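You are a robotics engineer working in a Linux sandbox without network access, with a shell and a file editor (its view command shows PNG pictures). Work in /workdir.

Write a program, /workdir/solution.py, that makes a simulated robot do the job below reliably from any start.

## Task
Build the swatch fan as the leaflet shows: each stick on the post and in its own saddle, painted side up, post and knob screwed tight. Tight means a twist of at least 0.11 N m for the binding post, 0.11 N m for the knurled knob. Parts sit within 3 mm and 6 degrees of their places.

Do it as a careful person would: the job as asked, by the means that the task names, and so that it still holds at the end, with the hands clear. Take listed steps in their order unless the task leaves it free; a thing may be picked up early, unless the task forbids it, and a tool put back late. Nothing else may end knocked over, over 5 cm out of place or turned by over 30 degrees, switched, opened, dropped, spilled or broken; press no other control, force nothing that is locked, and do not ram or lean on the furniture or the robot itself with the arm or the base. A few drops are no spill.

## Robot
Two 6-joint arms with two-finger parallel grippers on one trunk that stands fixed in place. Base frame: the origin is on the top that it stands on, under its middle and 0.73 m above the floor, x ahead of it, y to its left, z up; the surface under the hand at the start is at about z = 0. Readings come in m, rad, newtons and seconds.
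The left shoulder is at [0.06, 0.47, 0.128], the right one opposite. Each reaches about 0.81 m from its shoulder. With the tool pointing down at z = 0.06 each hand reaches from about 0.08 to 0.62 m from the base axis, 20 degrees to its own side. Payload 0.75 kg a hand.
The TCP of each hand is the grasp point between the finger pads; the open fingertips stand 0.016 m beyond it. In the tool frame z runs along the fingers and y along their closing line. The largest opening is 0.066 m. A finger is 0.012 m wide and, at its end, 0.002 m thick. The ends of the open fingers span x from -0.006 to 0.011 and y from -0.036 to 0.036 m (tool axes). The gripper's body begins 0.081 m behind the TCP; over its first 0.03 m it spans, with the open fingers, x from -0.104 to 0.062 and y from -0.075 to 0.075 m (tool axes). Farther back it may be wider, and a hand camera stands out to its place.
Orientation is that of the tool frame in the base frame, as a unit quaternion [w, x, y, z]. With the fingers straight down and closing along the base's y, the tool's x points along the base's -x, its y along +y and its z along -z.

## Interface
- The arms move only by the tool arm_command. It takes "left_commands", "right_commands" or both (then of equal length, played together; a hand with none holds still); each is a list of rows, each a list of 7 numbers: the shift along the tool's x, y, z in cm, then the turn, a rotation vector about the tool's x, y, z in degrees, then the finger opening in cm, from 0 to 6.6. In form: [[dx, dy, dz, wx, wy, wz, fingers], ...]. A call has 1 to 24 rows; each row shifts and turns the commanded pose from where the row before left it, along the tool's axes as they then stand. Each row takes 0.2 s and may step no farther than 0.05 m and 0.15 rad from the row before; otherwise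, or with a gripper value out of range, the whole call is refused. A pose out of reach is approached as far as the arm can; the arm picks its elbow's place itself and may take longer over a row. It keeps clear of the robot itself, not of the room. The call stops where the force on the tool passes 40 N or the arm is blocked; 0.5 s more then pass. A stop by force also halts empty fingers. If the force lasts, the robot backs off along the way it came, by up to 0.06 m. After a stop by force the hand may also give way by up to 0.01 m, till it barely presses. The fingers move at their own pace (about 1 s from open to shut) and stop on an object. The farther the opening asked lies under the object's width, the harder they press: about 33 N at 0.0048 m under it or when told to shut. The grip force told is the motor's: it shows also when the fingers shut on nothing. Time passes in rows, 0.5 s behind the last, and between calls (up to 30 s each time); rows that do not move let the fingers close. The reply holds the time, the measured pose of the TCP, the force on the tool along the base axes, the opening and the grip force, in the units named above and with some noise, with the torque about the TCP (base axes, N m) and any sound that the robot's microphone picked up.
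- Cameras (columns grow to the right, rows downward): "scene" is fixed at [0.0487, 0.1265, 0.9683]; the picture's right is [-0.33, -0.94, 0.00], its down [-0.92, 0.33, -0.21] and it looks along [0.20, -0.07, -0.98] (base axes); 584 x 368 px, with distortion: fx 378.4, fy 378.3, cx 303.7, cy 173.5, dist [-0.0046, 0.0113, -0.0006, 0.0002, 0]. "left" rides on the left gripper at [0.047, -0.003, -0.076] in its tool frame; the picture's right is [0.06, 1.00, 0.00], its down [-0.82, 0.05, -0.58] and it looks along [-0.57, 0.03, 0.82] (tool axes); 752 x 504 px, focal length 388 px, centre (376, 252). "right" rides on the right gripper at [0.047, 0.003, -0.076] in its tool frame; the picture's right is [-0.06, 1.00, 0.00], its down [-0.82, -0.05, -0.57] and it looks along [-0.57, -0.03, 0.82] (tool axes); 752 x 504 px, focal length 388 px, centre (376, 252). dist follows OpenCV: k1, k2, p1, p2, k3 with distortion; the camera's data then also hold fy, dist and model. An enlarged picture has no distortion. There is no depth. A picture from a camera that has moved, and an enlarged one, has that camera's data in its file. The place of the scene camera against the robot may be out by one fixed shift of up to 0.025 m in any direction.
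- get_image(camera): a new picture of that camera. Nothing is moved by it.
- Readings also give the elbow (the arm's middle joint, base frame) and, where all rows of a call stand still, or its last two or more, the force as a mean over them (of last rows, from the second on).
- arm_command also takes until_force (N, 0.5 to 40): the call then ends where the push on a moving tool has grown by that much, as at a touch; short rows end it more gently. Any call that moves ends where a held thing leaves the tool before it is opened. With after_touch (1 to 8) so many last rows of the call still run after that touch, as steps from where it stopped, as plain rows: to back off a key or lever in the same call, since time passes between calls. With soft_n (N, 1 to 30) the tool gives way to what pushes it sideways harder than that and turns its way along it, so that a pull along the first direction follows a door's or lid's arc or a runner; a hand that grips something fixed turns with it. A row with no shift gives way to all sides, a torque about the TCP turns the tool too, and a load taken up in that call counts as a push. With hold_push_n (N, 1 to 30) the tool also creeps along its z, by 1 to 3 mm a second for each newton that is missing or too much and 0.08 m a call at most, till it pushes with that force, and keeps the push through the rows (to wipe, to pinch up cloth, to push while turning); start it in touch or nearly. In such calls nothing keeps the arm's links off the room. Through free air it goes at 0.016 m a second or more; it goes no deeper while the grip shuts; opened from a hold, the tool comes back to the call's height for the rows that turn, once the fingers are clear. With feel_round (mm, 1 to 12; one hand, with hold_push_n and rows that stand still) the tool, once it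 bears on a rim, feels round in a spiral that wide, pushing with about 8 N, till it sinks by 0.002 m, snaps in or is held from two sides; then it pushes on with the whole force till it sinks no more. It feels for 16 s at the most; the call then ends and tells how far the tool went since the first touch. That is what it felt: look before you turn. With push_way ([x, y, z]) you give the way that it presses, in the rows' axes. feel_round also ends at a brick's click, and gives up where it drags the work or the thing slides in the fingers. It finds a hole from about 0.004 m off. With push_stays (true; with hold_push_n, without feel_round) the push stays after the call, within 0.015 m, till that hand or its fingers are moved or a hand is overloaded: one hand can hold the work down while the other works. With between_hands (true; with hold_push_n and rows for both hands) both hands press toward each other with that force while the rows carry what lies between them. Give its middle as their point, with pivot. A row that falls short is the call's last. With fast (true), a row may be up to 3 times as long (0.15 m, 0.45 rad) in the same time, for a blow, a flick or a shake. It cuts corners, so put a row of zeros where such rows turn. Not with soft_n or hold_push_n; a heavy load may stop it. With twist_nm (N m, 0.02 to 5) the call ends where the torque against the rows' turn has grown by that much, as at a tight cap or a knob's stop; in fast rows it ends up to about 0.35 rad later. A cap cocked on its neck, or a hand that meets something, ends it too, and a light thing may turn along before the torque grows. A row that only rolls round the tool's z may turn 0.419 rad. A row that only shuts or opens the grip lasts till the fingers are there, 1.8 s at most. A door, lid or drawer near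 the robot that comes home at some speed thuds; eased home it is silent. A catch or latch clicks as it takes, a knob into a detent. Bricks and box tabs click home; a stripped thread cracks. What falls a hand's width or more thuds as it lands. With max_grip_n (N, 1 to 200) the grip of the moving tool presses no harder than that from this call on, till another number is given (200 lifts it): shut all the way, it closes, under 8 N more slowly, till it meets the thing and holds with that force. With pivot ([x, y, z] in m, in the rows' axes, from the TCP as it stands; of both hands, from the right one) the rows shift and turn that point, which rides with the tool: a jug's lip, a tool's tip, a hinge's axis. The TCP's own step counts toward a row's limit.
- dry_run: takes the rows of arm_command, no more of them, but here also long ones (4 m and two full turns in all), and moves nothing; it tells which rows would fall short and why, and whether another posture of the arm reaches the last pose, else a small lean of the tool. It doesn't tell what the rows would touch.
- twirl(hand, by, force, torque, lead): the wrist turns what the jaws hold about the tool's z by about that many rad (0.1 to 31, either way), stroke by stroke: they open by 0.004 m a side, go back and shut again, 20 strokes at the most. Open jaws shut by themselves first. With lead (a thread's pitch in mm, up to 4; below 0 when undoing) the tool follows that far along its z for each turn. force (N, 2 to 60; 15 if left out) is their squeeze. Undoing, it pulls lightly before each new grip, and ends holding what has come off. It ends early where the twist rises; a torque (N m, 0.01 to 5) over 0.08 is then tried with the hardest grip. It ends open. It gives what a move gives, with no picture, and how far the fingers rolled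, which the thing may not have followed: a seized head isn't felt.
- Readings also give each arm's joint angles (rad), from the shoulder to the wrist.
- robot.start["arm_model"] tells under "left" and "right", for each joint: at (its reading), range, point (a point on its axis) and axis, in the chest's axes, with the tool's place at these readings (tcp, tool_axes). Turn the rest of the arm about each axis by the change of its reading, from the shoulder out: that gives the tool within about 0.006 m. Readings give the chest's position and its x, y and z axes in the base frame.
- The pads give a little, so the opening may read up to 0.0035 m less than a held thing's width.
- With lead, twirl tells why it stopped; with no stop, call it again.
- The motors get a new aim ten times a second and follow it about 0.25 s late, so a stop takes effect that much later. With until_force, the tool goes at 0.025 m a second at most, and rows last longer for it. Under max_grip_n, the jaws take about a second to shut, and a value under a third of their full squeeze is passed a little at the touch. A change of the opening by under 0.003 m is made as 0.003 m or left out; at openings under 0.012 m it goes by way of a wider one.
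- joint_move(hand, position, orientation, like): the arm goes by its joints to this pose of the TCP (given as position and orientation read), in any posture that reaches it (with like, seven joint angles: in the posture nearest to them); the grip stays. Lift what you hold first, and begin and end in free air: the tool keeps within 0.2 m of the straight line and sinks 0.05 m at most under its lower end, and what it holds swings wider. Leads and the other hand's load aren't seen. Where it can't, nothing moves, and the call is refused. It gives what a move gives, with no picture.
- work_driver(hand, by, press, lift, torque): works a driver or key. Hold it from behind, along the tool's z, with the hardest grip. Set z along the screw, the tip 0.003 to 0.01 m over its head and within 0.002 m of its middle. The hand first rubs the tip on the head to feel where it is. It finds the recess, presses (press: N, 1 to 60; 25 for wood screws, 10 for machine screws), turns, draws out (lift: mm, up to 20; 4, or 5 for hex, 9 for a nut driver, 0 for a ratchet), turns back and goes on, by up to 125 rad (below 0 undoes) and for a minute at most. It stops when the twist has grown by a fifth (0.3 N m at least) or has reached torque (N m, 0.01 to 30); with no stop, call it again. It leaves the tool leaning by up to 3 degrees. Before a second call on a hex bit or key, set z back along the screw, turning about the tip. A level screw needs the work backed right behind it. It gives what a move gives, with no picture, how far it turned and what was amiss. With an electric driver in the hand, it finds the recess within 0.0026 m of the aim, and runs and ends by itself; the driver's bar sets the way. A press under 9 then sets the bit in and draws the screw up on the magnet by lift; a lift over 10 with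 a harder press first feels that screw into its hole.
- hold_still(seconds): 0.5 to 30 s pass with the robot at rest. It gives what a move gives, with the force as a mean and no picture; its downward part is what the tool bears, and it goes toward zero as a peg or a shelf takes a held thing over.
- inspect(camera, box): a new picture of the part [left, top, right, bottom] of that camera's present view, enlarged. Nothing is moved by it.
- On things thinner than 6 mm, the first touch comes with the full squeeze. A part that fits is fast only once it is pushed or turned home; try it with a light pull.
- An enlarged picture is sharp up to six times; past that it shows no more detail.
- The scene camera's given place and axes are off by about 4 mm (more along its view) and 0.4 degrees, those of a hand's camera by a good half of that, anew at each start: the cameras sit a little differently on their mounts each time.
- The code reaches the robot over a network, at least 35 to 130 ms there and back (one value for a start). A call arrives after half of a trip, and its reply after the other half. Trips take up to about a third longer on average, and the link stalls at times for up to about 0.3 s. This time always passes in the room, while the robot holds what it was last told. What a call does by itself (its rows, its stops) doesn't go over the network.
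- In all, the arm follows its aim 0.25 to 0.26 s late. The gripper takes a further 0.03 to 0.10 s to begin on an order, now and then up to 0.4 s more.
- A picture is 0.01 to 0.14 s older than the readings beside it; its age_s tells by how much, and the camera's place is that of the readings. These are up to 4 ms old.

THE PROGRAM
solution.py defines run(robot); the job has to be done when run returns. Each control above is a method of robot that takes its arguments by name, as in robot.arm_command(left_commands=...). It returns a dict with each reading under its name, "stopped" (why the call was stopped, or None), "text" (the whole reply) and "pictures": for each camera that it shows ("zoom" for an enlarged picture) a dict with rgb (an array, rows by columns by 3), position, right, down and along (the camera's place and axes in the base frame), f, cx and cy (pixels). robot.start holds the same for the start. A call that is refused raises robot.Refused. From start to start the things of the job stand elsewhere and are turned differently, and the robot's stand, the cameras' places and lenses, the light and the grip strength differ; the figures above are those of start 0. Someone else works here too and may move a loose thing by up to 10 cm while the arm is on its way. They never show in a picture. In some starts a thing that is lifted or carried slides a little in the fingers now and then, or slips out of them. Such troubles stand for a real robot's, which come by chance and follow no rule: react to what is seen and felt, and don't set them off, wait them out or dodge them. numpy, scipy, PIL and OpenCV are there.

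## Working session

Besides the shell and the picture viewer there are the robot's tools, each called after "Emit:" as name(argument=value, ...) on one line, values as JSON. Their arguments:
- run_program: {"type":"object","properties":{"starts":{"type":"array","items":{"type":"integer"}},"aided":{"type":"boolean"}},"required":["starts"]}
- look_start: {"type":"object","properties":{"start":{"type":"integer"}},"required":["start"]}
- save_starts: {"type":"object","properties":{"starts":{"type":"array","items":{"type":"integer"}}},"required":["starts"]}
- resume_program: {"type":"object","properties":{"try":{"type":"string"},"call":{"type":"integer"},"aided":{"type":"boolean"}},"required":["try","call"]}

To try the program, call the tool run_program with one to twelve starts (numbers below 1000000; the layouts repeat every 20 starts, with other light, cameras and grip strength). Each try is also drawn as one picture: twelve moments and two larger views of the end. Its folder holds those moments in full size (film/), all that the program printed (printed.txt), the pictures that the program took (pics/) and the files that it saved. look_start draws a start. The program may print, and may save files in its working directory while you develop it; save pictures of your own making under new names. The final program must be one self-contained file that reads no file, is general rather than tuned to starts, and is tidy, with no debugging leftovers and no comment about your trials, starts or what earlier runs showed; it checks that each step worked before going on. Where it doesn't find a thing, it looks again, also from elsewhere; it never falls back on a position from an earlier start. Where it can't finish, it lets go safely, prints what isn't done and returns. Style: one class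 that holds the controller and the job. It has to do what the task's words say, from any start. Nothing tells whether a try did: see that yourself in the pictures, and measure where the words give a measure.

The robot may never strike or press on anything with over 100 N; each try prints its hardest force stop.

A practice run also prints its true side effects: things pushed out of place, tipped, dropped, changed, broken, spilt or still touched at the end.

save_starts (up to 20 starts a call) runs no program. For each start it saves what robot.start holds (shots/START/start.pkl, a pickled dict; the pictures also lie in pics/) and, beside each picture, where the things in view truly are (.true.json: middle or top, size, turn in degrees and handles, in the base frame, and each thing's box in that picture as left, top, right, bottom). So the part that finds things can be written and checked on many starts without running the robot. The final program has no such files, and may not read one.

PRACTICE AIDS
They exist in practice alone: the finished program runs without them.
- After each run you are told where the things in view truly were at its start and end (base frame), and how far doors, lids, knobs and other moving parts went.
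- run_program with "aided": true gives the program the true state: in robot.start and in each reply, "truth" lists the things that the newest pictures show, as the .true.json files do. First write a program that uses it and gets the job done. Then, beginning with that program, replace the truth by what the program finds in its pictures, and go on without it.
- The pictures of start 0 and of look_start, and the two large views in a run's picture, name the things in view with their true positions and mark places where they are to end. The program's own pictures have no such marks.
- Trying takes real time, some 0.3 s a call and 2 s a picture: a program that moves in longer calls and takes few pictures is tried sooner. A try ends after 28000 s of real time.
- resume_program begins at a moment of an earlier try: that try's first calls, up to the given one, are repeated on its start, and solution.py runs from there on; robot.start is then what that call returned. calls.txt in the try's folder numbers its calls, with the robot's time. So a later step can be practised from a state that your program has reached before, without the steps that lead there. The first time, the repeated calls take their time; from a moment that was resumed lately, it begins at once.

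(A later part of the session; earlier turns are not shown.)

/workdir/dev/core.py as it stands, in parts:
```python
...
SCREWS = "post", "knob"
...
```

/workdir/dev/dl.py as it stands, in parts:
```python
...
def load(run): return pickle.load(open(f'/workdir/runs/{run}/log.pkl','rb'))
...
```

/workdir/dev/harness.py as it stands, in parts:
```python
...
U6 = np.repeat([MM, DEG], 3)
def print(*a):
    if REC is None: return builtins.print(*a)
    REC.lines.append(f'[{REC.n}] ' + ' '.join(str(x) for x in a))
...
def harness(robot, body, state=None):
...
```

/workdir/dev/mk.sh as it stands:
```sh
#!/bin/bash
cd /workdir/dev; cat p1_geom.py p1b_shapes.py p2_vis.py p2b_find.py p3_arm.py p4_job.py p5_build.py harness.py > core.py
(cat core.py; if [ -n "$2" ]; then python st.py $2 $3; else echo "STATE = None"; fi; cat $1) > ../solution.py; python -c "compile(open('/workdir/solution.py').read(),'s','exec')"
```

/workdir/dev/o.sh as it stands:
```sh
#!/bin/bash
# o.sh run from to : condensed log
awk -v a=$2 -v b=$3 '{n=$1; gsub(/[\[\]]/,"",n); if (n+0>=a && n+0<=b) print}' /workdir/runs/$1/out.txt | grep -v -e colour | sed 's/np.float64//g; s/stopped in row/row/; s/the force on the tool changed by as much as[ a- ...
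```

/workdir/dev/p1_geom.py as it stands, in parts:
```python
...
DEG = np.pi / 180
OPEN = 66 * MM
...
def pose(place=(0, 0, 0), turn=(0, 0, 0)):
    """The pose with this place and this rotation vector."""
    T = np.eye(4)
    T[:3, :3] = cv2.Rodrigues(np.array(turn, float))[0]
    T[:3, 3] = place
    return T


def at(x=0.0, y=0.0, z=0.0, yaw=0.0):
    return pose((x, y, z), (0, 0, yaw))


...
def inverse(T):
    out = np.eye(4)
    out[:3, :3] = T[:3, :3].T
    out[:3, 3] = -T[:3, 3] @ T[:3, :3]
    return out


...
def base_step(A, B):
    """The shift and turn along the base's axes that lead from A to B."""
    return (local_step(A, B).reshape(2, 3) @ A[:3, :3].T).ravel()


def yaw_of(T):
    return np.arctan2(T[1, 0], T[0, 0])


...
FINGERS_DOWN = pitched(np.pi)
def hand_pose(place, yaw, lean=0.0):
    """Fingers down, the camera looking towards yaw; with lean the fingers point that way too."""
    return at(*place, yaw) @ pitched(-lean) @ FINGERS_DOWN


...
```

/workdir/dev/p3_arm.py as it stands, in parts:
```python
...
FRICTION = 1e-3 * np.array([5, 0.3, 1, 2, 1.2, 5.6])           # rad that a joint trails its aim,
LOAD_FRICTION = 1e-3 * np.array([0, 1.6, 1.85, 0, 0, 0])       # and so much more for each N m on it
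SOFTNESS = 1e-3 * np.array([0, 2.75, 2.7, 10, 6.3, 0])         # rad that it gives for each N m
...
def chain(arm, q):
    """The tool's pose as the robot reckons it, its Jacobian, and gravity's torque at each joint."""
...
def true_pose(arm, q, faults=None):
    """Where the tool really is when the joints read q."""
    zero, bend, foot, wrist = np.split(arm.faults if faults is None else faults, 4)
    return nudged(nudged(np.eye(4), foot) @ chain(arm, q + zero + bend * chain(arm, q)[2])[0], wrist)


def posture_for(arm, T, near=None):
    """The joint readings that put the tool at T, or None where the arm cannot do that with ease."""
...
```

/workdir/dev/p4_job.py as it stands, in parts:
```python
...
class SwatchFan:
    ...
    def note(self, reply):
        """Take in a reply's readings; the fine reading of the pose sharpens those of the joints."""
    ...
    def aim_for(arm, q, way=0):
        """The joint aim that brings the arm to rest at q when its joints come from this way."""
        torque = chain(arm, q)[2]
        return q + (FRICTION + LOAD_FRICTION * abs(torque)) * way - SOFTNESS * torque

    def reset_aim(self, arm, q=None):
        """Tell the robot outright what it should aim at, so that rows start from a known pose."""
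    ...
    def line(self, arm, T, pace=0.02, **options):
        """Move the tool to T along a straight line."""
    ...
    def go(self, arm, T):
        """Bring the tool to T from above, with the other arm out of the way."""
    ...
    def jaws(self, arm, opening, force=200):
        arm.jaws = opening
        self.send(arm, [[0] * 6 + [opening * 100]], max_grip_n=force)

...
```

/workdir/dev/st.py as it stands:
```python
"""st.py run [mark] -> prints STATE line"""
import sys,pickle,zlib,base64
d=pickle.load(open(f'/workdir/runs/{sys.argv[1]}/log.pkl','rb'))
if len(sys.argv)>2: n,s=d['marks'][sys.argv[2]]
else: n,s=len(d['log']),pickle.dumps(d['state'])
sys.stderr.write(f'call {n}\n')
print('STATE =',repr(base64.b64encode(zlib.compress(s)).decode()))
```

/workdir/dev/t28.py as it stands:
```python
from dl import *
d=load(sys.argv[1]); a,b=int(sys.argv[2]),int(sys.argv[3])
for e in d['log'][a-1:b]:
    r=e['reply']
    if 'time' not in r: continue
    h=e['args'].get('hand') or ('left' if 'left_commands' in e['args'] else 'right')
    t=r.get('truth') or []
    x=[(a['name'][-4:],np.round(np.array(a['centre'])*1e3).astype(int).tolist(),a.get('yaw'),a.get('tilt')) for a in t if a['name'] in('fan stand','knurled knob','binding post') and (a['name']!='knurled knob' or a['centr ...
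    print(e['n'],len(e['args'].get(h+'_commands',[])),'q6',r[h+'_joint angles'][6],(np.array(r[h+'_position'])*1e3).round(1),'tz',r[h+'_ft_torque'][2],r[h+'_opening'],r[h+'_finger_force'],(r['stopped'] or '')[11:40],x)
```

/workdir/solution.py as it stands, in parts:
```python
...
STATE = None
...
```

View /workdir/tmp/m.png

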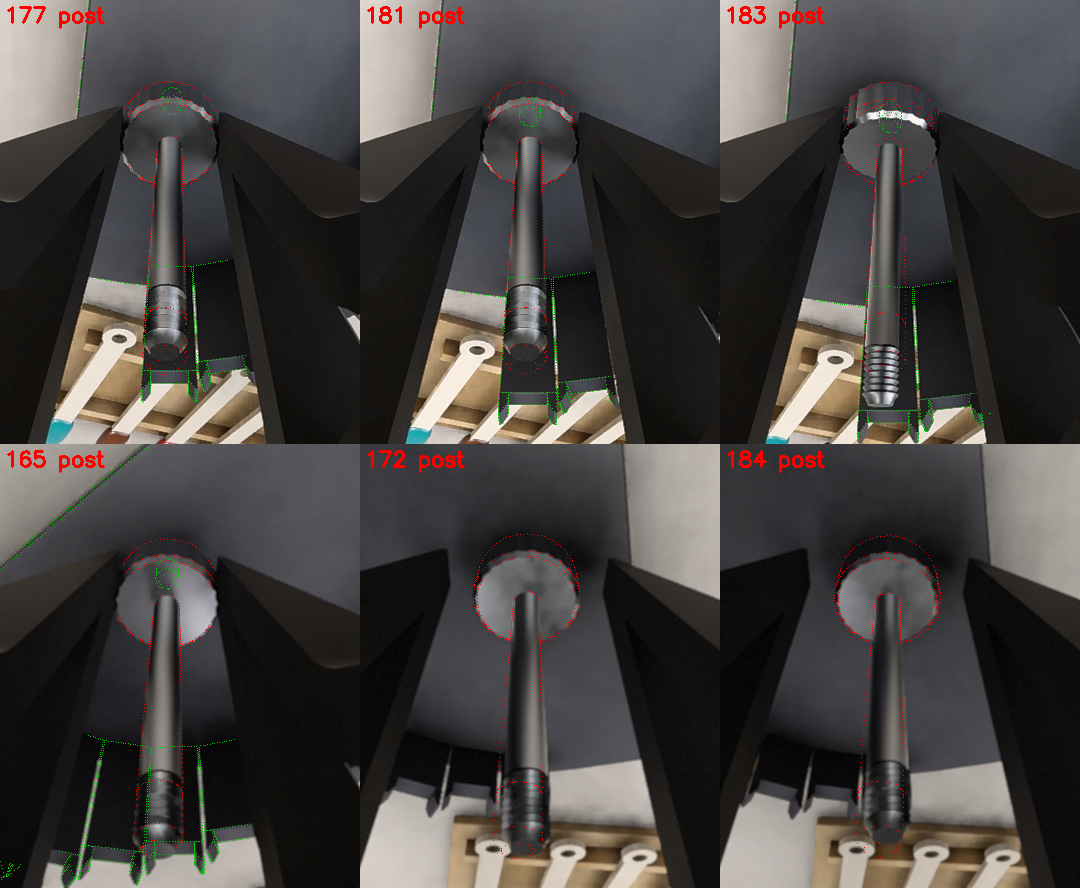

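```bash
cd /workdir/dev; cat > t29.py <<'E'
from dl import *
import glob
rows=[]
for r in sorted(glob.glob('/workdir/runs/02[78]_start*')) if len(sys.argv)<2 else [x for a in sys.argv[1:] for x in sorted(glob.glob(f'/workdir/runs/{a}_start*'))]:
    d=load(r.split('/')[-1]); L=d['log']; arms={a.name:a for a in d['state']['arms']}
    S=[i for i,e in enumerate(L) if len(e.get('fits',[]))==2]
    for i,k in zip(S,S[1:]):
        if k-i!=2 or L[i]['fits'][0][0]!=L[k]['fits'][0][0]: continue
        name=L[i]['fits'][0][0]; tip=20 if name=='post' else 80
        A,B=[inverse(L[j]['fits'][1][1])@L[j]['fits'][0][1] for j in (i,k)]
        if not tip<A[2,3]*1e3<tip+5 or len(L[i+1]['args'].get(L[i]['args']['camera']+'_commands',[]))<5: continue
        h=L[i]['args']['camera']; H0,H1=[true_pose(arms[h],L[j]['state'][h]['q']) for j in (i,k)]
        R=at(yaw=-yaw_of(H0@FINGERS_DOWN)); F=L[i]['fits'][1][1]
        a=(R[:3,:3]@F[:3,:3]@(A[:3,3]*[1,1,0]))[:2]*1e3; b=(R[:3,:3]@F[:3,:3]@(B[:3,3]*[1,1,0]))[:2]*1e3; dh=R[:3,:3]@(H1[:3,3]-H0[:3,3])*1e3
        f=L[i+1]['reply'][h+'_ft_force'][2]
        rows.append((r[-11:].strip('/'),L[i]['n'],name,h[0],*a,A[2,3]*1e3-tip,*dh,*b,B[2,3]*1e3-tip,f,round(np.arctan2(-H0[:2,2]@R[0,:2]*-1,-H0[2,2])/DEG)))
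pickle.dump(rows,open('ins.pkl','wb'))
X=np.array([r[4:] for r in rows]); st=np.array([r[2] not in SCREWS for r in rows]); caught=X[:,8]>-4.5
print(len(rows),'sticks',st.sum(),'caught',(st&caught).sum())
ok=st&~caught
print('ok mean',X[ok].mean(0),'\nstd',X[ok].std(0))
for r,c,s in zip(rows,caught,st):
    if c or not s: print(*r[:4],np.array(r[4:]).round(1))
E
python t29.py
```

```text
235 sticks 203 caught 48
ok mean [ 0.01  0.02  2.4   0.28  0.04 -9.87  0.35  0.03 -7.53  3.08 -0.5 ] 
std [0.35 0.35 0.59 0.53 0.52 1.14 0.43 0.45 0.89 0.96 6.79]
027_start1 161 post l [ 0.6 -0.3  1.8 -0.4  0.3 -6.6 -0.2  0.  -4.8 10.3 -1. ]
027_start1 630 black r [ 0.7 -0.1  2.4 -1.  -0.  -3.9 -0.6  0.1 -1.8  9.3  0. ]
027_start3 182 post l [-0.4 -0.1  2.4  0.   0.1 -6.8 -0.5 -0.1 -4.4 10.3 -1. ]
027_start3 293 orange l [ 0.3 -0.4  2.2 -0.2 -0.7 -4.9 -0.  -0.9 -2.4 12.9  0. ]
027_start3 326 yellow l [-0.1 -0.6  2.1  0.7 -0.2 -3.9  0.6 -1.  -2.1 12.7 11. ]
027_start3 696 knob l [-0.2 -0.   1.9  1.7  0.3 -5.1 -0.3 -0.2 -2.5 12.   0. ]
027_start4 132 post l [-0.5 -0.2  2.8 -0.3 -0.1 -8.2 -0.3 -0.  -4.9  9.6 -1. ]
027_start4 656 knob r [ 0.  -0.7  2.   0.7  0.8 -4.7 -0.2  0.1 -2.1 12.8  1. ]
028_start10 163 post l [ 0.   0.4  3.2 -0.  -0.4 -8.  -0.2  0.1 -4.6 10.9 -1. ]
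028_start10 311 yellow r [-0.1  0.3  2.1 -0.2  0.2 -4.2 -0.4  0.7 -2.1 12.6 -1. ]
028_start10 344 green l [-0.4  0.1  2.8 -0.5 -0.2 -5.1 -0.7 -0.  -1.9 12.3 -1. ]
028_start10 660 knob l [ 0.1 -0.2  1.2  1.6 -0.6 -1.   2.1 -0.7 -0.7 12.6  1. ]
028_start10 669 knob l [-0.   0.4  3.8  1.  -1.  -3.2  1.5 -0.1 -1.1 11.8  0. ]
028_start10 676 knob l [-0.1  0.1  3.2  1.2 -0.4 -2.8  1.5 -0.3 -0.4 13.6  0. ]
028_start10 684 knob l [-0.4  0.2  3.3  1.6 -0.5 -2.4  1.7 -0.4 -0.3 11.5  0. ]
028_start10 692 knob l [ 0.4 -0.2  3.4  0.8 -0.2 -3.   2.  -0.4 -0.8 14.   0. ]
028_start11 131 post l [ 0.7  0.   2.1 -0.9  0.3 -6.8 -0.2 -0.  -4.6 10.8 -1. ]
028_start11 241 orange l [ 0.1 -0.   1.8 -0.7 -0.1 -5.  -1.2  0.  -2.7 12.4  0. ]
028_start11 410 purple r [-0.3  0.1  3.2 -0.4  0.7 -5.3 -1.2  0.6 -2.  12.7 -1. ]
028_start11 619 collar r [-0.4  0.   1.8  2.4 -0.5 -1.4  2.5 -0.1 -0.2 11.7  0. ]
028_start11 663 knob l [ 0.1  0.6  1.9  3.1 -1.2 -2.1  3.7 -0.8 -0.7  8.8  0. ]
028_start11 668 knob l [-0.6  0.1  2.  -0.4 -0.1 -4.9  0.5  0.1 -2.7  2.6  3. ]
028_start12 130 post r [ 0.   0.4  1.8  0.5 -0.2 -6.4 -0.3  0.  -4.5  8.4  0. ]
028_start12 530 white r [-0.1 -0.1  2.9 -0.   0.2 -5.2 -0.2  0.1 -2.3  9.7 11. ]
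028_start12 535 white r [-0.7  0.2  3.  -0.1  0.1 -5.3 -0.7  0.3 -2.1 11.  11. ]
028_start12 542 white r [-0.6 -0.1  3.   0.5 -0.6 -5.1  0.  -0.6 -2.  12.6 11. ]
028_start12 581 black r [  0.3  -0.    1.9  -1.7   0.3  -5.2  -1.7   0.3  -2.7  11.2 -24. ]
028_start12 671 knob r [ 0.   0.3  1.8  0.   0.4 -3.7 -0.3  0.1 -2.7 10.6  0. ]
028_start13 132 post l [ 0.1  0.4  1.2 -0.2 -0.3 -6.2 -0.4  0.2 -4.8  5.1 -1. ]
028_start13 666 knob l [ 0.7  0.4  2.9  0.1 -0.7 -5.3 -0.8 -0.1 -3.1 11.9  1. ]
028_start14 181 post l [ 0.1  0.1  3.1  1.3  0.1 -6.   1.6  0.2 -3.5  9.3  2. ]
028_start15 162 post l [ 0.5  0.1  1.7  2.  -0.  -1.8  3.1 -0.2 -0.4 12.  -1. ]
028_start15 170 post l [-0.1  0.2  2.4  0.1 -0.1 -7.8 -0.1  0.  -5.1  4.4 -1. ]
028_start15 459 purple r [ 0.2 -0.2  1.9 -0.1  2.3 -3.5  0.2  2.6 -1.4 11.9 -1. ]
028_start15 531 brown r [-0.2 -0.   3.1  0.3  0.6 -4.3  0.2  0.8 -1.5 10.6  0. ]
028_start15 536 brown r [ 0.   0.4  2.4  0.3  0.3 -3.7  0.1  0.7 -1.5 12.8  0. ]
028_start15 548 brown r [ 0.2  0.2  2.4  0.3  1.1 -3.2  0.2  1.8 -0.9 12.9  0. ]
028_start15 557 brown r [ 0.8  0.1  2.9 -0.2  1.  -3.8  0.5  1.1 -1.1 13.5  0. ]
028_start15 563 brown r [ 0.4  0.3  2.1 -0.2  1.4 -2.9 -0.5  1.8 -0.8 10.9  0. ]
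028_start15 638 brown r [-0.7 -0.4  2.8  0.3 -0.4 -3.2 -0.3 -0.7 -0.5 13.9 12. ]
028_start15 646 brown r [-0.2 -0.1  3.1 -0.   0.6 -3.6 -0.5  0.6 -0.5 11.  12. ]
028_start15 658 brown r [ 0.8  0.2  2.4 -0.3  0.8 -2.6  0.2  1.1 -0.6 11.9 12. ]
028_start15 663 brown r [-0.   0.2  3.3 -0.3  0.4 -4.  -0.1  0.8 -0.7 10.6 12. ]
028_start15 671 brown r [-0.6 -0.6  2.7  0.4 -0.2 -3.4 -0.5 -0.5 -0.3 14.9 12. ]
028_start15 993 knob l [-0.6  0.   1.8  1.7  0.5 -4.3 -0.   0.  -2.7 11.9  1. ]
028_start2 165 post l [-0.2  0.2  1.7 -0.2 -0.1 -6.  -0.4 -0.1 -4.2  6.2 -1. ]
028_start6 133 post r [-0.2  0.5  2.9 -0.2  0.  -7.2 -0.3  0.2 -4.3  8.7  0. ]
028_start6 231 orange l [-0.2  0.   1.6 -0.9 -1.  -3.2 -0.9 -0.9 -2.1 12.1 -1. ]
028_start6 238 orange l [ 0.4  0.3  2.1 -0.2 -0.5 -4.9  0.2 -0.2 -2.9 10.7 -1. ]
028_start6 706 knob r [ 0.5  0.2  2.5  0.3  0.1 -4.  -0.3  0.1 -2.3 13.6  1. ]
028_start7 161 post l [-0.3 -0.   2.5  0.2 -0.1 -7.  -0.5  0.  -4.6  8.2  0. ]
028_start7 267 orange l [ 0.4 -0.1  1.9 -0.6 -0.6 -4.  -0.5 -0.8 -2.1 11.8 -1. ]
028_start7 276 orange l [-0.2  0.1  2.8 -0.1 -0.4 -5.4  0.3  0.2 -2.9 10.1 -2. ]
028_start7 353 green l [ 0.2 -0.4  1.9 -0.6 -1.5 -3.4 -1.  -1.8 -1.9 11.5 -1. ]
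028_start7 361 green l [-0.   0.5  1.9 -0.7 -2.8 -3.8 -0.8 -2.5 -2.   9.  -1. ]
028_start7 370 green l [ 0.1  0.1  4.  -0.1 -1.3 -5.6 -0.5 -0.9 -2.1 12.6 -1. ]
028_start7 375 green l [ 0.1 -0.3  2.1  0.2 -0.6 -5.3  0.1 -1.1 -2.4  8.9 -2. ]
028_start7 445 blue l [ 0.2 -0.2  2.5 -1.  -0.7 -4.5 -0.9 -1.2 -2.3 13.6 -1. ]
028_start7 627 black r [-0.  -0.8  3.3 -0.2  0.8 -6.4 -0.3 -0.  -3.3 10.6 -1. ]
028_start7 632 black r [-0.2  0.   2.4 -0.9 -0.  -5.2 -1.7 -0.1 -2.5 12.1 -1. ]
028_start7 640 black r [-0.1  0.9  3.5 -1.4  0.8 -5.7 -1.6  1.7 -2.3  8.  -3. ]
028_start7 755 knob r [ 0.4  0.1  2.3  0.2 -0.3 -4.2 -0.5  0.4 -2.  12.4  0. ]
028_start8 138 post l [-0.3  0.2  3.2 -0.5 -0.2 -6.9 -0.5 -0.1 -4.1 12.3  1. ]
028_start8 237 orange l [ 0.2  0.   2.6 -0.8 -1.2 -4.2 -0.8 -1.1 -1.6 12.8 -1. ]
028_start8 242 orange l [ 0.2 -0.1  2.3 -0.5 -0.7 -4.7 -0.2 -1.  -2.1 12.5 -1. ]
028_start8 250 orange l [-0.4 -0.6  2.  -0.4  0.7 -4.  -1.1  0.1 -1.9 11.5 -1. ]
028_start8 256 orange l [ 0.2  0.3  1.8 -0.9 -1.  -4.  -0.9 -0.7 -1.9 13.3 -1. ]
028_start8 265 orange l [-0.2  0.6  1.3 -0.4 -0.4 -4.  -0.4 -0.1 -2.5  8.  -1. ]
028_start8 499 purple r [-0.5 -0.5  2.5 -0.7  0.2 -3.9 -1.  -0.2 -1.3 12.2 -1. ]
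028_start8 689 collar l [-0.3 -0.1  1.9  2.8  1.  -2.6  2.8  1.2 -1.1 11.5  0. ]
028_start8 697 collar l [ 0.1  0.4  1.9  1.3 -0.2 -3.5  1.5  0.5 -1.5 12.7  0. ]
028_start8 703 collar l [ 0.7  0.1  2.6  1.8 -0.1 -3.5  2.6 -0.  -0.9 13.   0. ]
028_start8 710 collar l [ 0.7 -0.3  2.6  1.6  0.4 -3.8  2.5  0.3 -1.  10.6  0. ]
028_start8 756 knob r [ 0.1 -0.2  1.7  1.7  0.7 -1.1  2.2  0.5  1.  11.7  0. ]
028_start8 764 knob r [-0.6 -0.1  2.2  0.4  0.3 -4.9 -0.  -0.1 -2.3 10.9  0. ]
028_start9 134 post l [ 0.   0.4  2.7 -0.8 -0.2 -6.5 -0.5  0.2 -4.6 12.1  0. ]
028_start9 237 orange l [ 0.   0.2  2.9 -0.2 -0.6 -5.2  0.  -0.5 -2.6 12.  -1. ]
028_start9 251 orange l [ 0.8 -0.4  1.6 -1.2 -0.2 -4.  -0.8 -0.7 -2.3  8.2 -1. ]
028_start9 258 orange l [-0.2  0.3  2.7  0.8 -0.2 -5.9  0.3 -0.2 -3.2 12.6 -2. ]
028_start9 648 knob r [-0.1  0.9  3.2 -0.2 -0.5 -5.7 -0.2  0.2 -2.3 14.5  0. ]
```

```bash
cd /workdir/dev; grep -E "sight white|place white|sight black|place black|place collar" ../runs/028_start7/out.txt | sed 's/   */ /g' | cut -c1-190 | head -12; echo; grep -E "collar" ../runs/028_start10/out.txt | grep -v stock | sed 's/   */ /g' | cut -c1-190; python - <<'E'
from dl import *
def tr(run,a,b,f):
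    d=load(run); last=None
    for e in d['log'][a-1:b]:
        x=[(np.round(np.array(t['centre'])*1e3).astype(int).tolist(),t['yaw'],t['tilt']) for t in e['reply'].get('truth',[]) if f(t)]
        if x and x!=last: print(e['n'],x); last=x
tr('028_start7',600,700,lambda t:t['name']=='swatch stick' and 0.056<t['centre'][2]<0.068 and t['centre'][0]>0.212 and t['centre'][0]<0.23 and -70<t['yaw']<-55)
print(); tr('028_start10',620,660,lambda t:t['name']=='spacer collar')
E
```

```text
[596] sight white part 0.63 403 [ 0.23 0.2 -0.11 0.03 -1.01 -0.49] fan 0.51 1630 [ 0.15 0.06 0.6 0.04 0.01 -0.14] rel [ 1.4 0.62 0.08 -0.24 -0.52] z 91.6
[599] sight white part 0.62 405 [ 0.08 0.04 -0.14 0.15 0.17 -0.03] fan 0.52 1608 [-0.13 0.03 0.55 0.03 0. 0.06] rel [ 0.5 0.22 0.18 0.81 -0. ] z 81.2
[601] sight white part 0.63 406 [ 0.08 -0. -0.17 0.08 -0.21 0.01] fan 0.52 1682 [ 0.01 -0.15 -0.08 0.01 0.02 0.01] rel [ 0.43 0.2 0.19 0.06 -0.25] z 72.9
[603] sight white part 0.6 405 [ 0.95 -0. 0.55 -0.01 -3.74 0.12] fan 0.52 1676 [ 0.25 0.11 -0.17 -0.01 0.03 0.01] rel [ 1.47 0.32 -0.07 -3.44 0.14] z 58.6
[607] sight white part 0.64 280 [-0.43 0.1 -1.15 -0.13 -0.96 0.31] fan 0.56 2376 [ 0.2 -0.05 -0.47 0.09 -0.01 0.11] rel [-0.69 -0.01 -0.19 -1.03 0.2 ] z 53.3
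[607] place white [-0.63 -0.01 -0.68 -0.19 -1.03 0.2 ]
[624] sight black part 0.68 322 [ 0.54 -0.16 0.11 0.12 -1.19 0.26] fan 0.54 1443 [ 0.24 -0.06 0.54 0.04 -0.02 -0.15] rel [ 1.87 0.13 0.2 -0.61 0.44] z 93.3
[627] sight black part 0.65 326 [ 0.09 -0.03 -0.11 0.07 -0.1 0.04] fan 0.52 1423 [ 0.26 -0.08 -0.14 0.03 0.03 0.13] rel [ 0.26 -0.78 -0.03 0.67 -0.07] z 83.3
[629] sight black part 0.65 324 [-0.05 -0.01 0.13 0.05 0.16 0. ] fan 0.52 1435 [ 0.05 0.09 0.29 0.03 -0.01 -0.1 ] rel [-0.11 -0.03 0.19 0.96 -0. ] z 76.7
[632] sight black part 0.65 326 [ 0.08 0.01 -0.12 0. -0.22 0. ] fan 0.52 1429 [-0.2 -0.05 -0.2 0.02 0.01 0.06] rel [ 0.08 0.02 0.12 0.62 -0.03] z 82.4
[634] sight black part 0.65 322 [-0.2 -0.02 0.49 -0.18 -1.47 -0.1 ] fan 0.52 1423 [ 0.18 -0.13 0.19 0.04 -0.02 -0.07] rel [-1.46 -0.1 0.06 -0.26 0.15] z 77.5
[640] sight black part 0.64 322 [ 0. 0.02 0.02 -0.03 -0.65 0.01] fan 0.53 1445 [-0.33 0.08 -0.18 0.01 0.02 -0. ] rel [ 0.25 0.88 -0.17 0.2 -0.14] z 83.5

[598] plan collar ('left', np.float64(37.9), 'lean', 0, 'place', array([244., -31., 60.]), -81, 'from', 140)
[605] locate collar 0.73 102 [ 0.35 -0.8 0.89 0. -0. -0.11] [0.44 0.15 1.35] z 0.8
[607] locate collar 0.72 125 [-0.51 0.37 0.62 0. -0. -0.1 ] [0.42 0.14 1.04] z 1.5
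[615] gripped collar 0.0198 [0.32 0.35 0.12 0.1 0.03 0.04]
[621] sight collar part 0.7 92 [-0.35 0.05 -0.47 -0.06 -0.07 0.01] fan 0.52 1789 [-0.91 -0.18 0.24 -0.01 -0.01 0.16] rel [-2.17 1.6 -0.03 0.3 -0.25] z 91.6
[625] sight collar part 0.69 92 [ 0.01 -0. -0.02 0.01 0.02 0.03] fan 0.5 1801 [ 0. 0.03 -0.09 0.02 0.03 0.03] rel [-0.28 -0.4 -0.01 0.14 -0.13] z 82.6
[627] sight collar part 0.65 92 [ 0.17 -0. 0. -0.06 0.34 0.02] fan 0.49 1786 [-0.11 0.16 0.08 -0.04 0.03 -0.06] rel [ 0.14 -0.63 -0.09 0.26 0.09] z 71.9
[629] sight collar part 0.64 92 [ 0.04 0. -0.07 -0.01 -0.21 -0.02] fan 0.47 1758 [-0.11 0.2 -0.07 -0.03 0.05 -0.1 ] rel [ 0.19 -0.43 -0.03 -0.25 0.09] z 59.8
[633] sight collar part 0.69 121 [ 0.1 -0.41 -0.42 0.09 -1.01 -0.07] fan 0.52 2226 [-0.1 -0.19 -0.04 0.04 -0. 0.05] rel [-0.11 -0.27 0.08 -1.04 -0.04] z 59.6
[633] place collar [-0.11 -0.27 -0.38 0.08 -1.04 -0.12]
602 [([221, -36, 67], -64.0, 4)]
604 [([221, -36, 58], -64.0, 1)]

620 [([245, -31, 96], 160.0, 0)]
622 [([244, -33, 87], 161.0, 0)]
623 [([244, -34, 86], 160.0, 0)]
624 [([244, -34, 87], 160.0, 0)]
626 [([244, -34, 76], 168.0, 0)]
628 [([244, -34, 64], 168.0, 1)]
639 [([244, -35, 81], 169.0, 10)]
641 [([244, -33, 64], 169.0, 1)]
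642 [([245, -36, 85], 170.0, 13)]
643 [([246, -38, 86], 170.0, 14)]
645 [([246, -38, 86], 170.0, 15)]
647 [([245, -39, 83], 170.0, 14)]
648 [([245, -39, 83], 170.0, 20)]
649 [([246, -39, 82], 170.0, 27)]
650 [([246, -41, 72], -168.0, 90)]
651 [([247, -41, 72], -168.0, 91)]
652 [([247, -41, 72], -168.0, 90)]
656 [([247, -42, 71], -169.0, 90)]
657 [([247, -42, 71], -169.0, 89)]
658 [([247, -42, 70], -169.0, 89)]
659 [([247, -42, 71], -168.0, 89)]
```

```bash
cd /workdir/dev; for s in 6 7 8 9 10 11 12 13 15; do echo "== $s $(grep -E 'tight' ../runs/028_start$s/out.txt | sed 's/   */ /g; s/0\././g' | tr '\n' ' ' | cut -c1-420)"; done; ./o.sh 028_start13 748 753 200;  ./o.sh 028_start15 1066 1071 200; python t28.py 028_start13 715 750 | cut -c1-220 | sed "s/('post'[^)]*), //" | awk 'NR%2==1'
```

```text
== 6 [176] tight [.23 .3 .19] [802] tight [.29 .35 .38] 
== 7 [213] tight [.2 .19 .15 .17 .2 .18] [843] tight [.26 .25 .24] 
== 8 [180] tight [.24 .21 .22] [847] tight [.27 .26 .24] 
== 9 [179] tight [.15 .24 .23] [727] tight [.19 .2 .25] 
== 10 [225] tight [.18 .21 .26] 
== 11 [184] tight [.16 .21 .18] [764] tight [.16 .18 .22] 
== 12 [184] tight [.17 .25 .2 ] [764] tight [.14 .2 .18 .18] 
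== 13 [184] tight [.26 .23 .22] [749] tight [.24 .28 .28] 
== 15 [227] tight [.2 .21 .17] [1067] tight [.25 .21 .18] 
[749] tight [0.24 0.28 0.28]
[753] sight knob part 0.69 173 [ 1.02 -0.49 -0.18 0.49 0.32 0.72] fan 0.42 1932 [ 0.66 0.61 -3.39 -0.01 0. 3.16] rel [ 0.17 0.31 -0.08 0.73 130.68] z 74.2
[753] place knob [ 0.11 -0.34 3.21 0.51 0.29 -2.44]
[753] Setback with the knob: the knob is not in its place
[1067] tight [0.25 0.21 0.18]
[1071] sight knob part 0.08 164 [-0.25 0.22 0.94 -0.77 -0.01 -0.01] fan 0.5 1952 [-3.28 2.89 0.31 0.01 -0.04 -4.13] rel [ 2.11 3.63 -0.26 -0.99 153.56] z 71.6
[1071] Setback with the knob: the knob has shifted in the fingers
715 1 q6 -2.588 [243.4 -33.3  87.3] tz 0.11 0.0389 0.1  [('knob', [244, -33, 79], -68.0, 0), ('tand', [274, -34, 32], -92.0, 0)]
718 1 q6 2.601 [244.4 -35.5  91.7] tz -0.07 0.0389 0.0  [('knob', [244, -33, 79], -68.0, 0), ('tand', [274, -34, 32], -92.0, 0)]
720 1 q6 2.597 [243.7 -34.1  90. ] tz 0.07 0.0389 0.0  [('knob', [244, -33, 79], -68.0, 0), ('tand', [274, -34, 32], -92.0, 0)]
722 1 q6 2.59 [243.4 -33.7  87.7] tz -0.01 0.0389 0.0  [('knob', [244, -33, 79], -68.0, 0), ('tand', [274, -34, 32], -92.0, 0)]
724 1 q6 2.594 [243.1 -33.2  87.9] tz -0.09 0.0389 0.0  [('knob', [244, -33, 79], -68.0, 0), ('tand', [274, -34, 32], -92.0, 0)]
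727 1 q6 2.594 [243.8 -31.6  88.4] tz -0.02 0.0248 32.0  [('knob', [244, -33, 79], -68.0, 0), ('tand', [274, -34, 32], -92.0, 0)]
729 11 q6 -1.763 [248.8 -29.1  87.9] tz -0.27 0.0248 31.9 row 6 (left hand): the torque [('knob', [250, -29, 78], 43.0, 0), ('tand', [280, -33, 32], -99.0, 0)]
731 1 q6 -1.763 [248.9 -29.5  87.9] tz 0.04 0.0389 0.1  [('knob', [249, -27, 78], 42.0, 0), ('tand', [279, -32, 32], -100.0, 0)]
734 1 q6 2.581 [249.9 -27.5  89.3] tz 0.1 0.0389 0.0  [('knob', [249, -27, 78], 42.0, 0), ('tand', [279, -32, 32], -100.0, 0)]
736 1 q6 2.588 [250.1 -26.3  90.4] tz 0.11 0.0389 0.0  [('knob', [249, -27, 78], 42.0, 0), ('tand', [279, -32, 32], -100.0, 0)]
739 1 q6 2.534 [249.1 -26.4  87.9] tz 0.11 0.0389 0.0  [('knob', [249, -27, 78], 42.0, 0), ('tand', [279, -32, 32], -100.0, 0)]
741 1 q6 2.431 [249.1 -26.3  87.9] tz 0.08 0.0389 0.0  [('knob', [249, -27, 78], 42.0, 0), ('tand', [279, -32, 32], -100.0, 0)]
743 1 q6 2.335 [249.  -26.3  87.8] tz 0.06 0.0389 0.0  [('knob', [249, -27, 78], 42.0, 0), ('tand', [279, -32, 32], -100.0, 0)]
745 1 q6 2.236 [249.2 -26.5  85.9] tz 0.11 0.0389 0.0  [('knob', [249, -27, 78], 42.0, 0), ('tand', [279, -32, 32], -100.0, 0)]
747 1 q6 2.192 [249.6 -25.8  86. ] tz 0.34 0.0248 31.8  [('knob', [249, -27, 78], 41.0, 0), ('tand', [279, -32, 32], -100.0, 0)]
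749 1 q6 2.093 [249.  -25.   86.2] tz 0.38 0.0248 32.0  [('knob', [249, -25, 78], 40.0, 0), ('tand', [279, -31, 32], -102.0, 0)]
```

```bash
cd /workdir/dev; cat > tr.py <<'E'
# tr.py run a b name [near x y r]: changes of the truth
from dl import *
d=load(sys.argv[1]); a,b=int(sys.argv[2]),int(sys.argv[3]); seen=set()
for e in [dict(n=0,reply=d['start'])]+d['log'][:b]:
    for t in e['reply'].get('truth',[]) or []:
        if sys.argv[4] in t['name']:
            k=(t['name'],*np.round(np.array(t['centre'])*1e3).astype(int).tolist(),t['yaw'],t['tilt'])
            if k not in seen and e['n']>=a: print(e['n'],k[1:],end='; ')
            seen.add(k)
print()
E
./o.sh 028_start6 332 348 190; python tr.py 028_start6 335 356 stick; echo; ./o.sh 028_start5 72 112 190 | grep -v stock; python tr.py 028_start5 0 115 post; echo;  ./o.sh 028_start14 72 110 190| grep -v stock; python tr.py 028_start14 0 112 post; python tr.py 028_start2 184 260 post;
```

```text
[337] locate teal 0.68 249 [-1.18 1.15 0.49 0. -0.01 -0.14] [0.46 0.17 1.04] z 15.5
[339] locate teal 0.68 300 [-0.12 0. 0.47 -0. -0.01 -0.05] [0.46 0.16 0.93] z 15.9
[342] gripped teal 0.0148 [-0.79 -0.46 0.65 0.01 0.17 0.02]
[348] sight teal part 0.29 323 [ 0.04 0.06 -0.22 0.01 -0.18 2.71] fan 0.55 1092 [-1.56 -1.2 -0.13 0.07 0.09 0.09] rel [ 0.26 -0.74 -0.36 0.32 2.5 ] z 93.5
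[348] Setback with the teal: the teal has shifted in the fingers

[73] right 7 0.55 0.55 1141 [ 1.2 -1.4 0.1 -0.5 -0.4 -0.1]
[75] right 8 0.61 0.61 905 [ 0.3 -1.1 0. 0.7 -0.4 0.5]
[78] plan post ('left', (12.1), 'lean', -35, 'place', array([ 144., -109., 2.]), -140, 'from', 44)
[78] plan post ('left', (39.0), 'lean', 0, 'place', array([ 166., -108., 0.]), -80, 'from', -136)
[82] locate post 0.48 211 [-3.94 3.15 -1.74 -0. 0. 0.33] [0.46 0.35 0.8 ] z -1.4
[84] locate post 0.45 247 [ 0.14 -0.25 0.64 0. 0. 1.41] [0.41 0.31 0.59] z -0.7
[88] stop: row 7 (left hand): force[-1.7, 4.8, -0.5] [-0.13, -0.05, -0.03]
[90] stop: row 3 (left hand): force[3.3, -6.1, 1.4] [0.05, -0.05, -0.01]
[90] table at 1.4 seen -0.7
[92] gripped post 0.0049 [-0.23 -1.23 -0.77 0.07 0.03 -0.04]
[99] stop: row 16 (left hand): force[0.3, -6.1, 1.2] [0.26, 0.06, 0.03]
[101] stop: row 7 (left hand): force[0.3, 9.3, -1.0] [-0.12, 0.06, -0.05]
[101] set down [ 0.26 2.34 1. 0.43 -0.01 -0.06]
[106] plan post ('right', (38.5), 'lean', -35, 'place', array([ 407., -106., 2.]), 80, 'from', 100)
[111] locate post 0.32 191 [ 7.41 9.16 -1.66 -0. 0. -10.43] [0.47 0.62 1.75] z -1.7
[111] Setback with the post: the post is not where it was

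[73] right 7 0.7 0.7 1130 [-0.6 -0.3 0.1 0. 0.2 0.1]
[75] right 8 0.69 0.69 1293 [ 0.4 0.3 -0.2 -0.1 -0.1 0. ]
[77] plan post ('left', (23.2), 'lean', -35, 'place', array([378., 3., 2.]), -120, 'from', -2)
[81] locate post 0.63 198 [ 0.38 0.01 0.85 0. 0. -0.03] [0.36 0.31 0.93] z 0.9
[83] locate post 0.56 245 [ 0.17 0.22 0.74 0. 0. -0.14] [0.36 0.24 0.71] z 1.6
[87] stop: row 8 (left hand): force[-0.1, -0.8, 0.9] [-0.08, -0.09, -0.11]
[89] stop: row 5 (left hand): force[0.9, 0.2, 1.0] [-0.08, -0.04, 0.09]
[89] table at 2.5 seen 1.6
[92] gripped post 0.0043 [ 0.25 -0.04 -0.91 -0.02 -0.08 0.19]
[99] stop: row 14 (left hand): force[3.6, -4.1, 0.3] [0.03, -0.04, 0.06]
[101] stop: row 6 (left hand): force[-4.8, 4.3, -0.5] [-0.08, -0.07, 0.15]
[101] set down [-1.87 -0.25 2.82 -0.23 0.5 -0.26]
[106] plan post ('left', (39.3), 'lean', 0, 'place', array([249., 62., 12.]), -40, 'from', -20)
[110] locate post 0.07 227 [ -3.29 -10.33 -0.13 0. -0. -0.04] [1.35 0.68 3.56] z -0.1
[110] Setback with the post: the post is not where it wasTraceback (most recent call last):
  File "/workdir/dev/tr.py", line 8, in <module>
    if k not in seen and e['n']>=a: print(e['n'],k[1:],end='; ')
                                    ~~~~~^^^^^^^^^^^^^^^^^^^^^^^
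TypeError: print() got an unexpected keyword argument 'end'
Traceback (most recent call last):
  File "/workdir/dev/tr.py", line 8, in <module>
    if k not in seen and e['n']>=a: print(e['n'],k[1:],end='; ')
                                    ~~~~~^^^^^^^^^^^^^^^^^^^^^^^
TypeError: print() got an unexpected keyword argument 'end'
Traceback (most recent call last):
  File "/workdir/dev/tr.py", line 8, in <module>
    if k not in seen and e['n']>=a: print(e['n'],k[1:],end='; ')
                                    ~~~~~^^^^^^^^^^^^^^^^^^^^^^^
TypeError: print() got an unexpected keyword argument 'end'
Traceback (most recent call last):
  File "/workdir/dev/tr.py", line 8, in <module>
    if k not in seen and e['n']>=a: print(e['n'],k[1:],end='; ')
                                    ~~~~~^^^^^^^^^^^^^^^^^^^^^^^
TypeError: print() got an unexpected keyword argument 'end'
```

```bash
cd /workdir/dev; sed -i 's/print(e/builtins.print(e/' tr.py; python tr.py 028_start6 335 356 stick; echo; python tr.py 028_start5 0 115 post; echo; python tr.py 028_start14 0 112 post; echo; python tr.py 028_start2 184 260 post; ./o.sh 028_start2 186 244 150 | grep -v stock | tail -12
```

```text
342 (130, -237, 18, -81.0, 0); 343 (130, -236, 44, -81.0, 0); 344 (130, -235, 117, -81.0, 0); 345 (249, 38, 115, 25.0, 3); 346 (249, 39, 94, 25.0, 3); 347 (248, 38, 94, 25.0, 3); 351 (248, 38, 99, 25.0, 3); 352 (248, 38, 114, 25.0, 3); 353 (133, -235, 111, -78.0, 3); 354 (135, -236, 31, -78.0, 3); 355 (135, -236, 30, -78.0, 3); 356 (135, -234, 26, -77.0, 10); 

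0 (363, 20, 9, 59.0, 100); 92 (363, 21, 9, 66.0, 100); 93 (362, 21, 33, 65.0, 100); 94 (361, 23, 114, 66.0, 100); 95 (101, -61, 114, 122.0, 100); 96 (102, -63, 23, 121.0, 100); 97 (102, -62, 22, 122.0, 100); 98 (103, -63, 9, 122.0, 100); 99 (103, -62, 9, 122.0, 100); 100 (103, -62, 9, 124.0, 100); 101 (103, -61, 9, 125.0, 99); 102 (104, -62, 9, 98.0, 100); 

0 (148, 197, 9, 76.0, 100); 92 (147, 197, 8, 75.0, 100); 93 (145, 198, 31, 75.0, 100); 94 (143, 199, 110, 82.0, 94); 95 (371, 5, 99, 19.0, 17); 96 (371, 4, 48, 19.0, 17); 97 (370, 5, 46, 19.0, 17); 98 (370, 4, 36, 20.0, 16); 99 (370, 4, 36, 19.0, 16); 100 (370, 4, 36, 19.0, 15); 102 (365, -4, 34, 20.0, 0); 

238 (195, -34, 47, -74.0, 0); 239 (197, -31, 56, -73.0, 7); 240 (218, -34, 99, -93.0, 68); 241 (199, -58, 102, -154.0, 68); 242 (200, -62, 99, -155.0, 69); 243 (199, -60, 99, -154.0, 68); 245 (199, -59, 99, -154.0, 67); 247 (199, -56, 100, -154.0, 68); 248 (197, -53, 108, -155.0, 69); 249 (215, -40, 111, -94.0, 68); 250 (121, -24, 55, -54.0, 6); 252 (121, -22, 55, -53.0, 6); 253 (121, -23, 55, -53.0, 6); 
[221] plan post ('left', (38.9), 'lean', 0, 'place', array([190., -34., 12.]), -80, 'from', -20)
[227] locate post 0.44 235 [ 2.41 -2.39 6.23 0. 0.01 0.02] [0.5 0.16 1.18] z 6.7
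[229] locate post 0.45 286 [-1.16 0.11 4.64 -0. 0. 0.19] [0.44 0.15 0.75] z 11.4
[233] stop: row 9 (left hand): force[-0.3, 1.8, -0.8] [-0.2, -0.09, 0.04]
[235] stop: row 9 (left hand): force[-3.7, 11.0, -0.6] [-0.04, -0.05, -0.04]
[235] table at 14.1 seen 11.4
[238] gripped post 0.0242 [ 0.37 0.17 -0.8 -0.05 0.12 -0.01]
[244] sight post part 0.27 267 [-1.24 0.14 -0.57 -1.09 -1.18 0.02] fan 0.09 694 [-8. 1.34 -2.91 -0.01 0. -0.08] rel [ 2.11 8.26 -0.99 -1.67 0.19] z 89
[244] Setback with the post: the stand is not where it was
```

```bash
cd /workdir/dev; cat > t30.py <<'E'
from dl import *
import glob
for r in sorted(glob.glob('/workdir/runs/028_start*'))[:9]:
    d=load(r.split('/')[-1]); L=d['log']; arms={a.name:a for a in d['state']['arms']}
    for h,arm in arms.items():
        R=[]; since=99
        for i,e in enumerate(L[:-1]):
            a=e['args']
            if e['name']=='joint_move' and a['hand']==h: since=0
            if h+'_commands' not in a: continue
            since+=1
            q=L[i+1]['state'][h]['q']; q0=e['state'][h]['q']; aim=e['state'][h]['aim']
            if abs(q-q0).max()>0.3: since=99
            if since>6 or len(a)>1 or e['reply']['stopped'] or abs(e['reply'][h+'_ft_force'][2])>7: continue
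            tq=chain(arm,q)[2]; R.append(np.r_[q-q0,aim-q,tq])
        R=np.array(R)
        if len(R)<20: continue
        out=[]
        for j in range(6):
            m=abs(R[:,j])>0.0025; s=np.sign(R[m,j]); dead=FRICTION[j]+LOAD_FRICTION[j]*abs(R[m,12+j]); y=R[m,6+j]+SOFTNESS[j]*R[m,12+j]
            if m.sum()<6: out.append('-'); continue
            A=np.c_[s*dead,np.ones(len(s))]; c=np.linalg.lstsq(A,y,rcond=None)[0]
            out.append(f'x{c[0]:.2f}{c[1]*1e3:+.1f}~{(y-A@c).std()*1e3:.1f}(d{dead.mean()*1e3:.0f})')
        print(r[-7:],h[0],len(R),*out)
E
python t30.py
```

```text
start10 l 101 x1.10+0.3~1.1(d5) x1.05+0.4~3.3(d12) x0.95-0.9~4.2(d7) x1.17+0.0~3.7(d2) x1.33+0.8~4.3(d1) x0.70-0.4~3.8(d6)
start10 r 52 - x1.14-0.2~2.2(d10) x0.87-0.8~3.1(d7) x0.40+2.3~2.5(d2) x0.69-0.2~3.6(d1) x0.46-0.2~3.7(d6)
start11 l 82 x1.17-0.5~2.1(d5) x1.15+0.2~2.1(d10) x1.29-0.7~3.7(d7) x0.50+1.0~3.7(d2) x1.74-0.2~4.2(d1) x0.58-1.1~5.0(d6)
start11 r 68 x1.09-0.3~2.6(d5) x0.97+0.6~3.2(d12) x1.31-1.8~4.6(d7) x0.02+0.8~2.1(d2) x1.77+1.1~4.2(d1) x0.39+0.0~2.8(d6)
start12 l 49 x1.09+1.7~4.2(d5) x1.03+0.3~3.4(d12) x1.02+0.3~5.0(d7) x0.21-0.1~2.7(d2) x1.08-0.2~4.2(d1) x0.60+0.9~3.2(d6)
start12 r 110 x0.85-1.1~2.5(d5) x1.10-0.3~2.9(d11) x0.93+0.6~5.0(d7) x0.50+1.2~3.1(d2) x0.66-0.6~4.4(d1) x1.09+0.0~4.0(d6)
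start13 l 92 x0.62+0.5~1.7(d5) x0.97+0.1~4.8(d12) x0.96-0.7~7.5(d7) x0.50+0.0~4.0(d2) x1.51+0.8~5.5(d1) x0.80+1.0~3.4(d6)
start13 r 62 x0.33-0.6~2.8(d5) x1.15+0.5~3.5(d11) x1.08-0.9~4.8(d7) x-0.16+1.5~2.3(d2) x0.92+0.9~3.8(d1) x0.49-0.7~4.5(d6)
start14 l 20 - x1.10-0.2~3.2(d12) x0.66+1.1~7.1(d7) x0.72+0.2~2.2(d2) x0.57-1.1~5.6(d1) x0.82+0.1~2.7(d6)
start15 l 112 x0.91-0.9~2.5(d5) x1.09+0.5~3.0(d10) x1.16-1.2~4.7(d7) x0.15+0.0~3.7(d2) x1.21+0.8~4.2(d1) x0.42+0.2~4.3(d6)
start15 r 94 x1.19+0.9~0.9(d5) x1.06-0.4~3.2(d11) x1.24+1.1~5.2(d7) x0.36+1.0~2.7(d2) x1.71-1.3~4.1(d1) x0.62+0.3~3.4(d6)
_start6 l 65 x0.71-0.8~2.8(d5) x1.09+0.3~3.5(d10) x0.99-1.4~4.5(d7) x0.22+1.5~2.9(d2) x1.51+1.0~4.7(d1) x0.49-1.3~4.9(d6)
_start6 r 94 x0.60-0.9~2.8(d5) x1.05+0.5~4.5(d11) x0.94-1.1~6.5(d7) x0.05+1.6~2.7(d2) x1.68+0.3~5.5(d1) x0.62+0.7~3.7(d6)
```

```bash
cd /workdir/dev; cat > e11.py <<'E'
def body(job, rec):
    arm = job.arms[0]; job.jaws(arm, OPEN)
    T0 = hand_pose((0.25, 0.07, 0.14), 60 * DEG); job.go(arm, T0); rng = np.random.default_rng(1)
    def jm(aim):
        T = chain(arm, aim)[0]; x, y, z, w = Rotation.from_matrix(T[:3, :3]).as_quat().tolist()
        r = job.note(job.robot.joint_move(hand=arm.name, position=T[:3, 3].tolist(), orientation=[w, x, y, z], like=np.insert(aim, 2, 0).tolist())); arm.aim = aim; return r['time']
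    for mode in ('joint', 'rows', 'rows+reset', 'joint_small', 'rows_small'):
        res = []; ts = []
        for k in range(24):
            T = pose(rng.uniform(-1, 1, 3) * (0.001 if 'small' in mode else 0.005)) @ T0; q = posture_for(arm, T, arm.q)
            if mode.startswith('joint'): ts.append(jm(job.aim_for(arm, q, np.clip((q - arm.q) / 0.001, -1, 1))))
            else:
                if 'reset' in mode or k == 0: job.reset_aim(arm)
                job.line(arm, T)
            res.append(base_step(T, arm.hand) / U6)
        res = np.array(res)
        builtins.print(mode, 'mean', res.mean(0), 'std', res.std(0), 'lag1', np.array([np.corrcoef(res[1:, j], res[:-1, j])[0, 1] for j in range(3)]), np.diff(ts).mean() if ts else '')
def run(robot): harness(robot, body, STATE)
E
./mk.sh e11.py cal0 cal
```

```text
call 72
```

Emit:
resume_program(try="010_start0", call=72, aided=true)

```text
start 0: the program ran to its end; ended at 252 s after 149 calls; force stops 0; side effects: none; picture: runs/029_start0/film.png
truly, at the start (base frame, m): swatch stick middle [0.25, -0.166, 0.018], turned -74.0 degrees; swatch stick middle [0.35, 0.322, 0.018], turned 83.0 degrees; swatch stick middle [0.352, -0.139, 0.018], turned -74.0 degrees; swatch stick middle [0.245, 0.333, 0.018], turned 83.0 degrees; swatch stick middle [0.181, -0.184, 0.018], turned -76.0 degrees; swatch stick middle [0.384, 0.319, 0.018], turned 84.0 degrees; swatch stick middle [0.282, -0.157, 0.018], turned -76.0 degrees; swatch stick middle [0.279, 0.329, 0.018], turned 84.0 degrees; swatch stick middle [0.216, -0.175, 0.018], turned -75.0 degrees; swatch stick middle [0.417, 0.316, 0.018], turned 85.0 degrees; swatch stick middle [0.313, 0.326, 0.018], turned 85.0 degrees; swatch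 stick middle [0.317, -0.148, 0.018], turned -75.0 degrees; spacer collar middle [0.435, 0.037, 0.005], turned -106.0 degrees; binding post middle [0.14, 0.286, 0.009], turned 63.0 degrees; knurled knob middle [0.415, 0.192, 0.007], turned 21.0 degrees; fan stand middle [0.275, 0.065, 0.032], turned -90.0 degrees
truly, at the end (base frame, m): swatch stick middle [0.25, -0.166, 0.018], turned -74.0 degrees; swatch stick middle [0.35, 0.322, 0.018], turned 83.0 degrees; swatch stick middle [0.352, -0.139, 0.018], turned -74.0 degrees; swatch stick middle [0.181, -0.184, 0.018], turned -76.0 degrees; swatch stick middle [0.384, 0.319, 0.018], turned 84.0 degrees; swatch stick middle [0.282, -0.157, 0.018], turned -76.0 degrees; swatch stick middle [0.279, 0.329, 0.018], turned 84.0 degrees; swatch stick middle [0.216, -0.175, 0.018], turned -75.0 degrees; swatch stick middle [0.417, 0.316, 0.018], turned 85.0 degrees; swatch stick middle [0.313, 0.326, 0.018], turned 85.0 degrees; swatch stick middle [0.317, -0.148, 0.018], turned -75.0 degrees; spacer collar middle [0.435, 0.037, 0.005], turned -106.0 degrees; binding post middle [0.14, 0.286, 0.009], turned 63.0 degrees; knurled knob middle [0.415, 0.192, 0.007], turned 21.0 degrees; fan stand middle [0.275, 0.065, 0.032], turned -90.0 degrees; stick rest middle [0.266, -0.159, 0.008], turned -75.0 degrees
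joint mean [ 0.04  0.11 -0.22  0.04  0.03 -0.  ] std [0.59 0.41 0.52 0.17 0.07 0.12] lag1 [-0.36 -0.21 -0.35] 0.8434782608695655
rows mean [ 0.1   0.32  0.09  0.    0.01 -0.03] std [0.58 0.52 0.91 0.14 0.13 0.11] lag1 [0.34 0.14 0.2 ] 
rows+reset mean [-0.02  0.19 -0.29  0.08  0.01 -0.02] std [0.5  0.55 0.63 0.16 0.1  0.14] lag1 [-0.02 -0.01 -0.04] 
joint_small mean [-0.04  0.01 -0.11 -0.   -0.01 -0.04] std [0.37 0.41 0.38 0.11 0.06 0.11] lag1 [-0.41  0.07  0.11] 0.8217391304347829
rows_small mean [-0.05  0.02  0.06 -0.03 -0.03  0.01] std [0.64 0.63 0.75 0.16 0.1  0.22] lag1 [ 0.21 -0.26  0.11] 
built 0 [] calls 149 cpu 1
```

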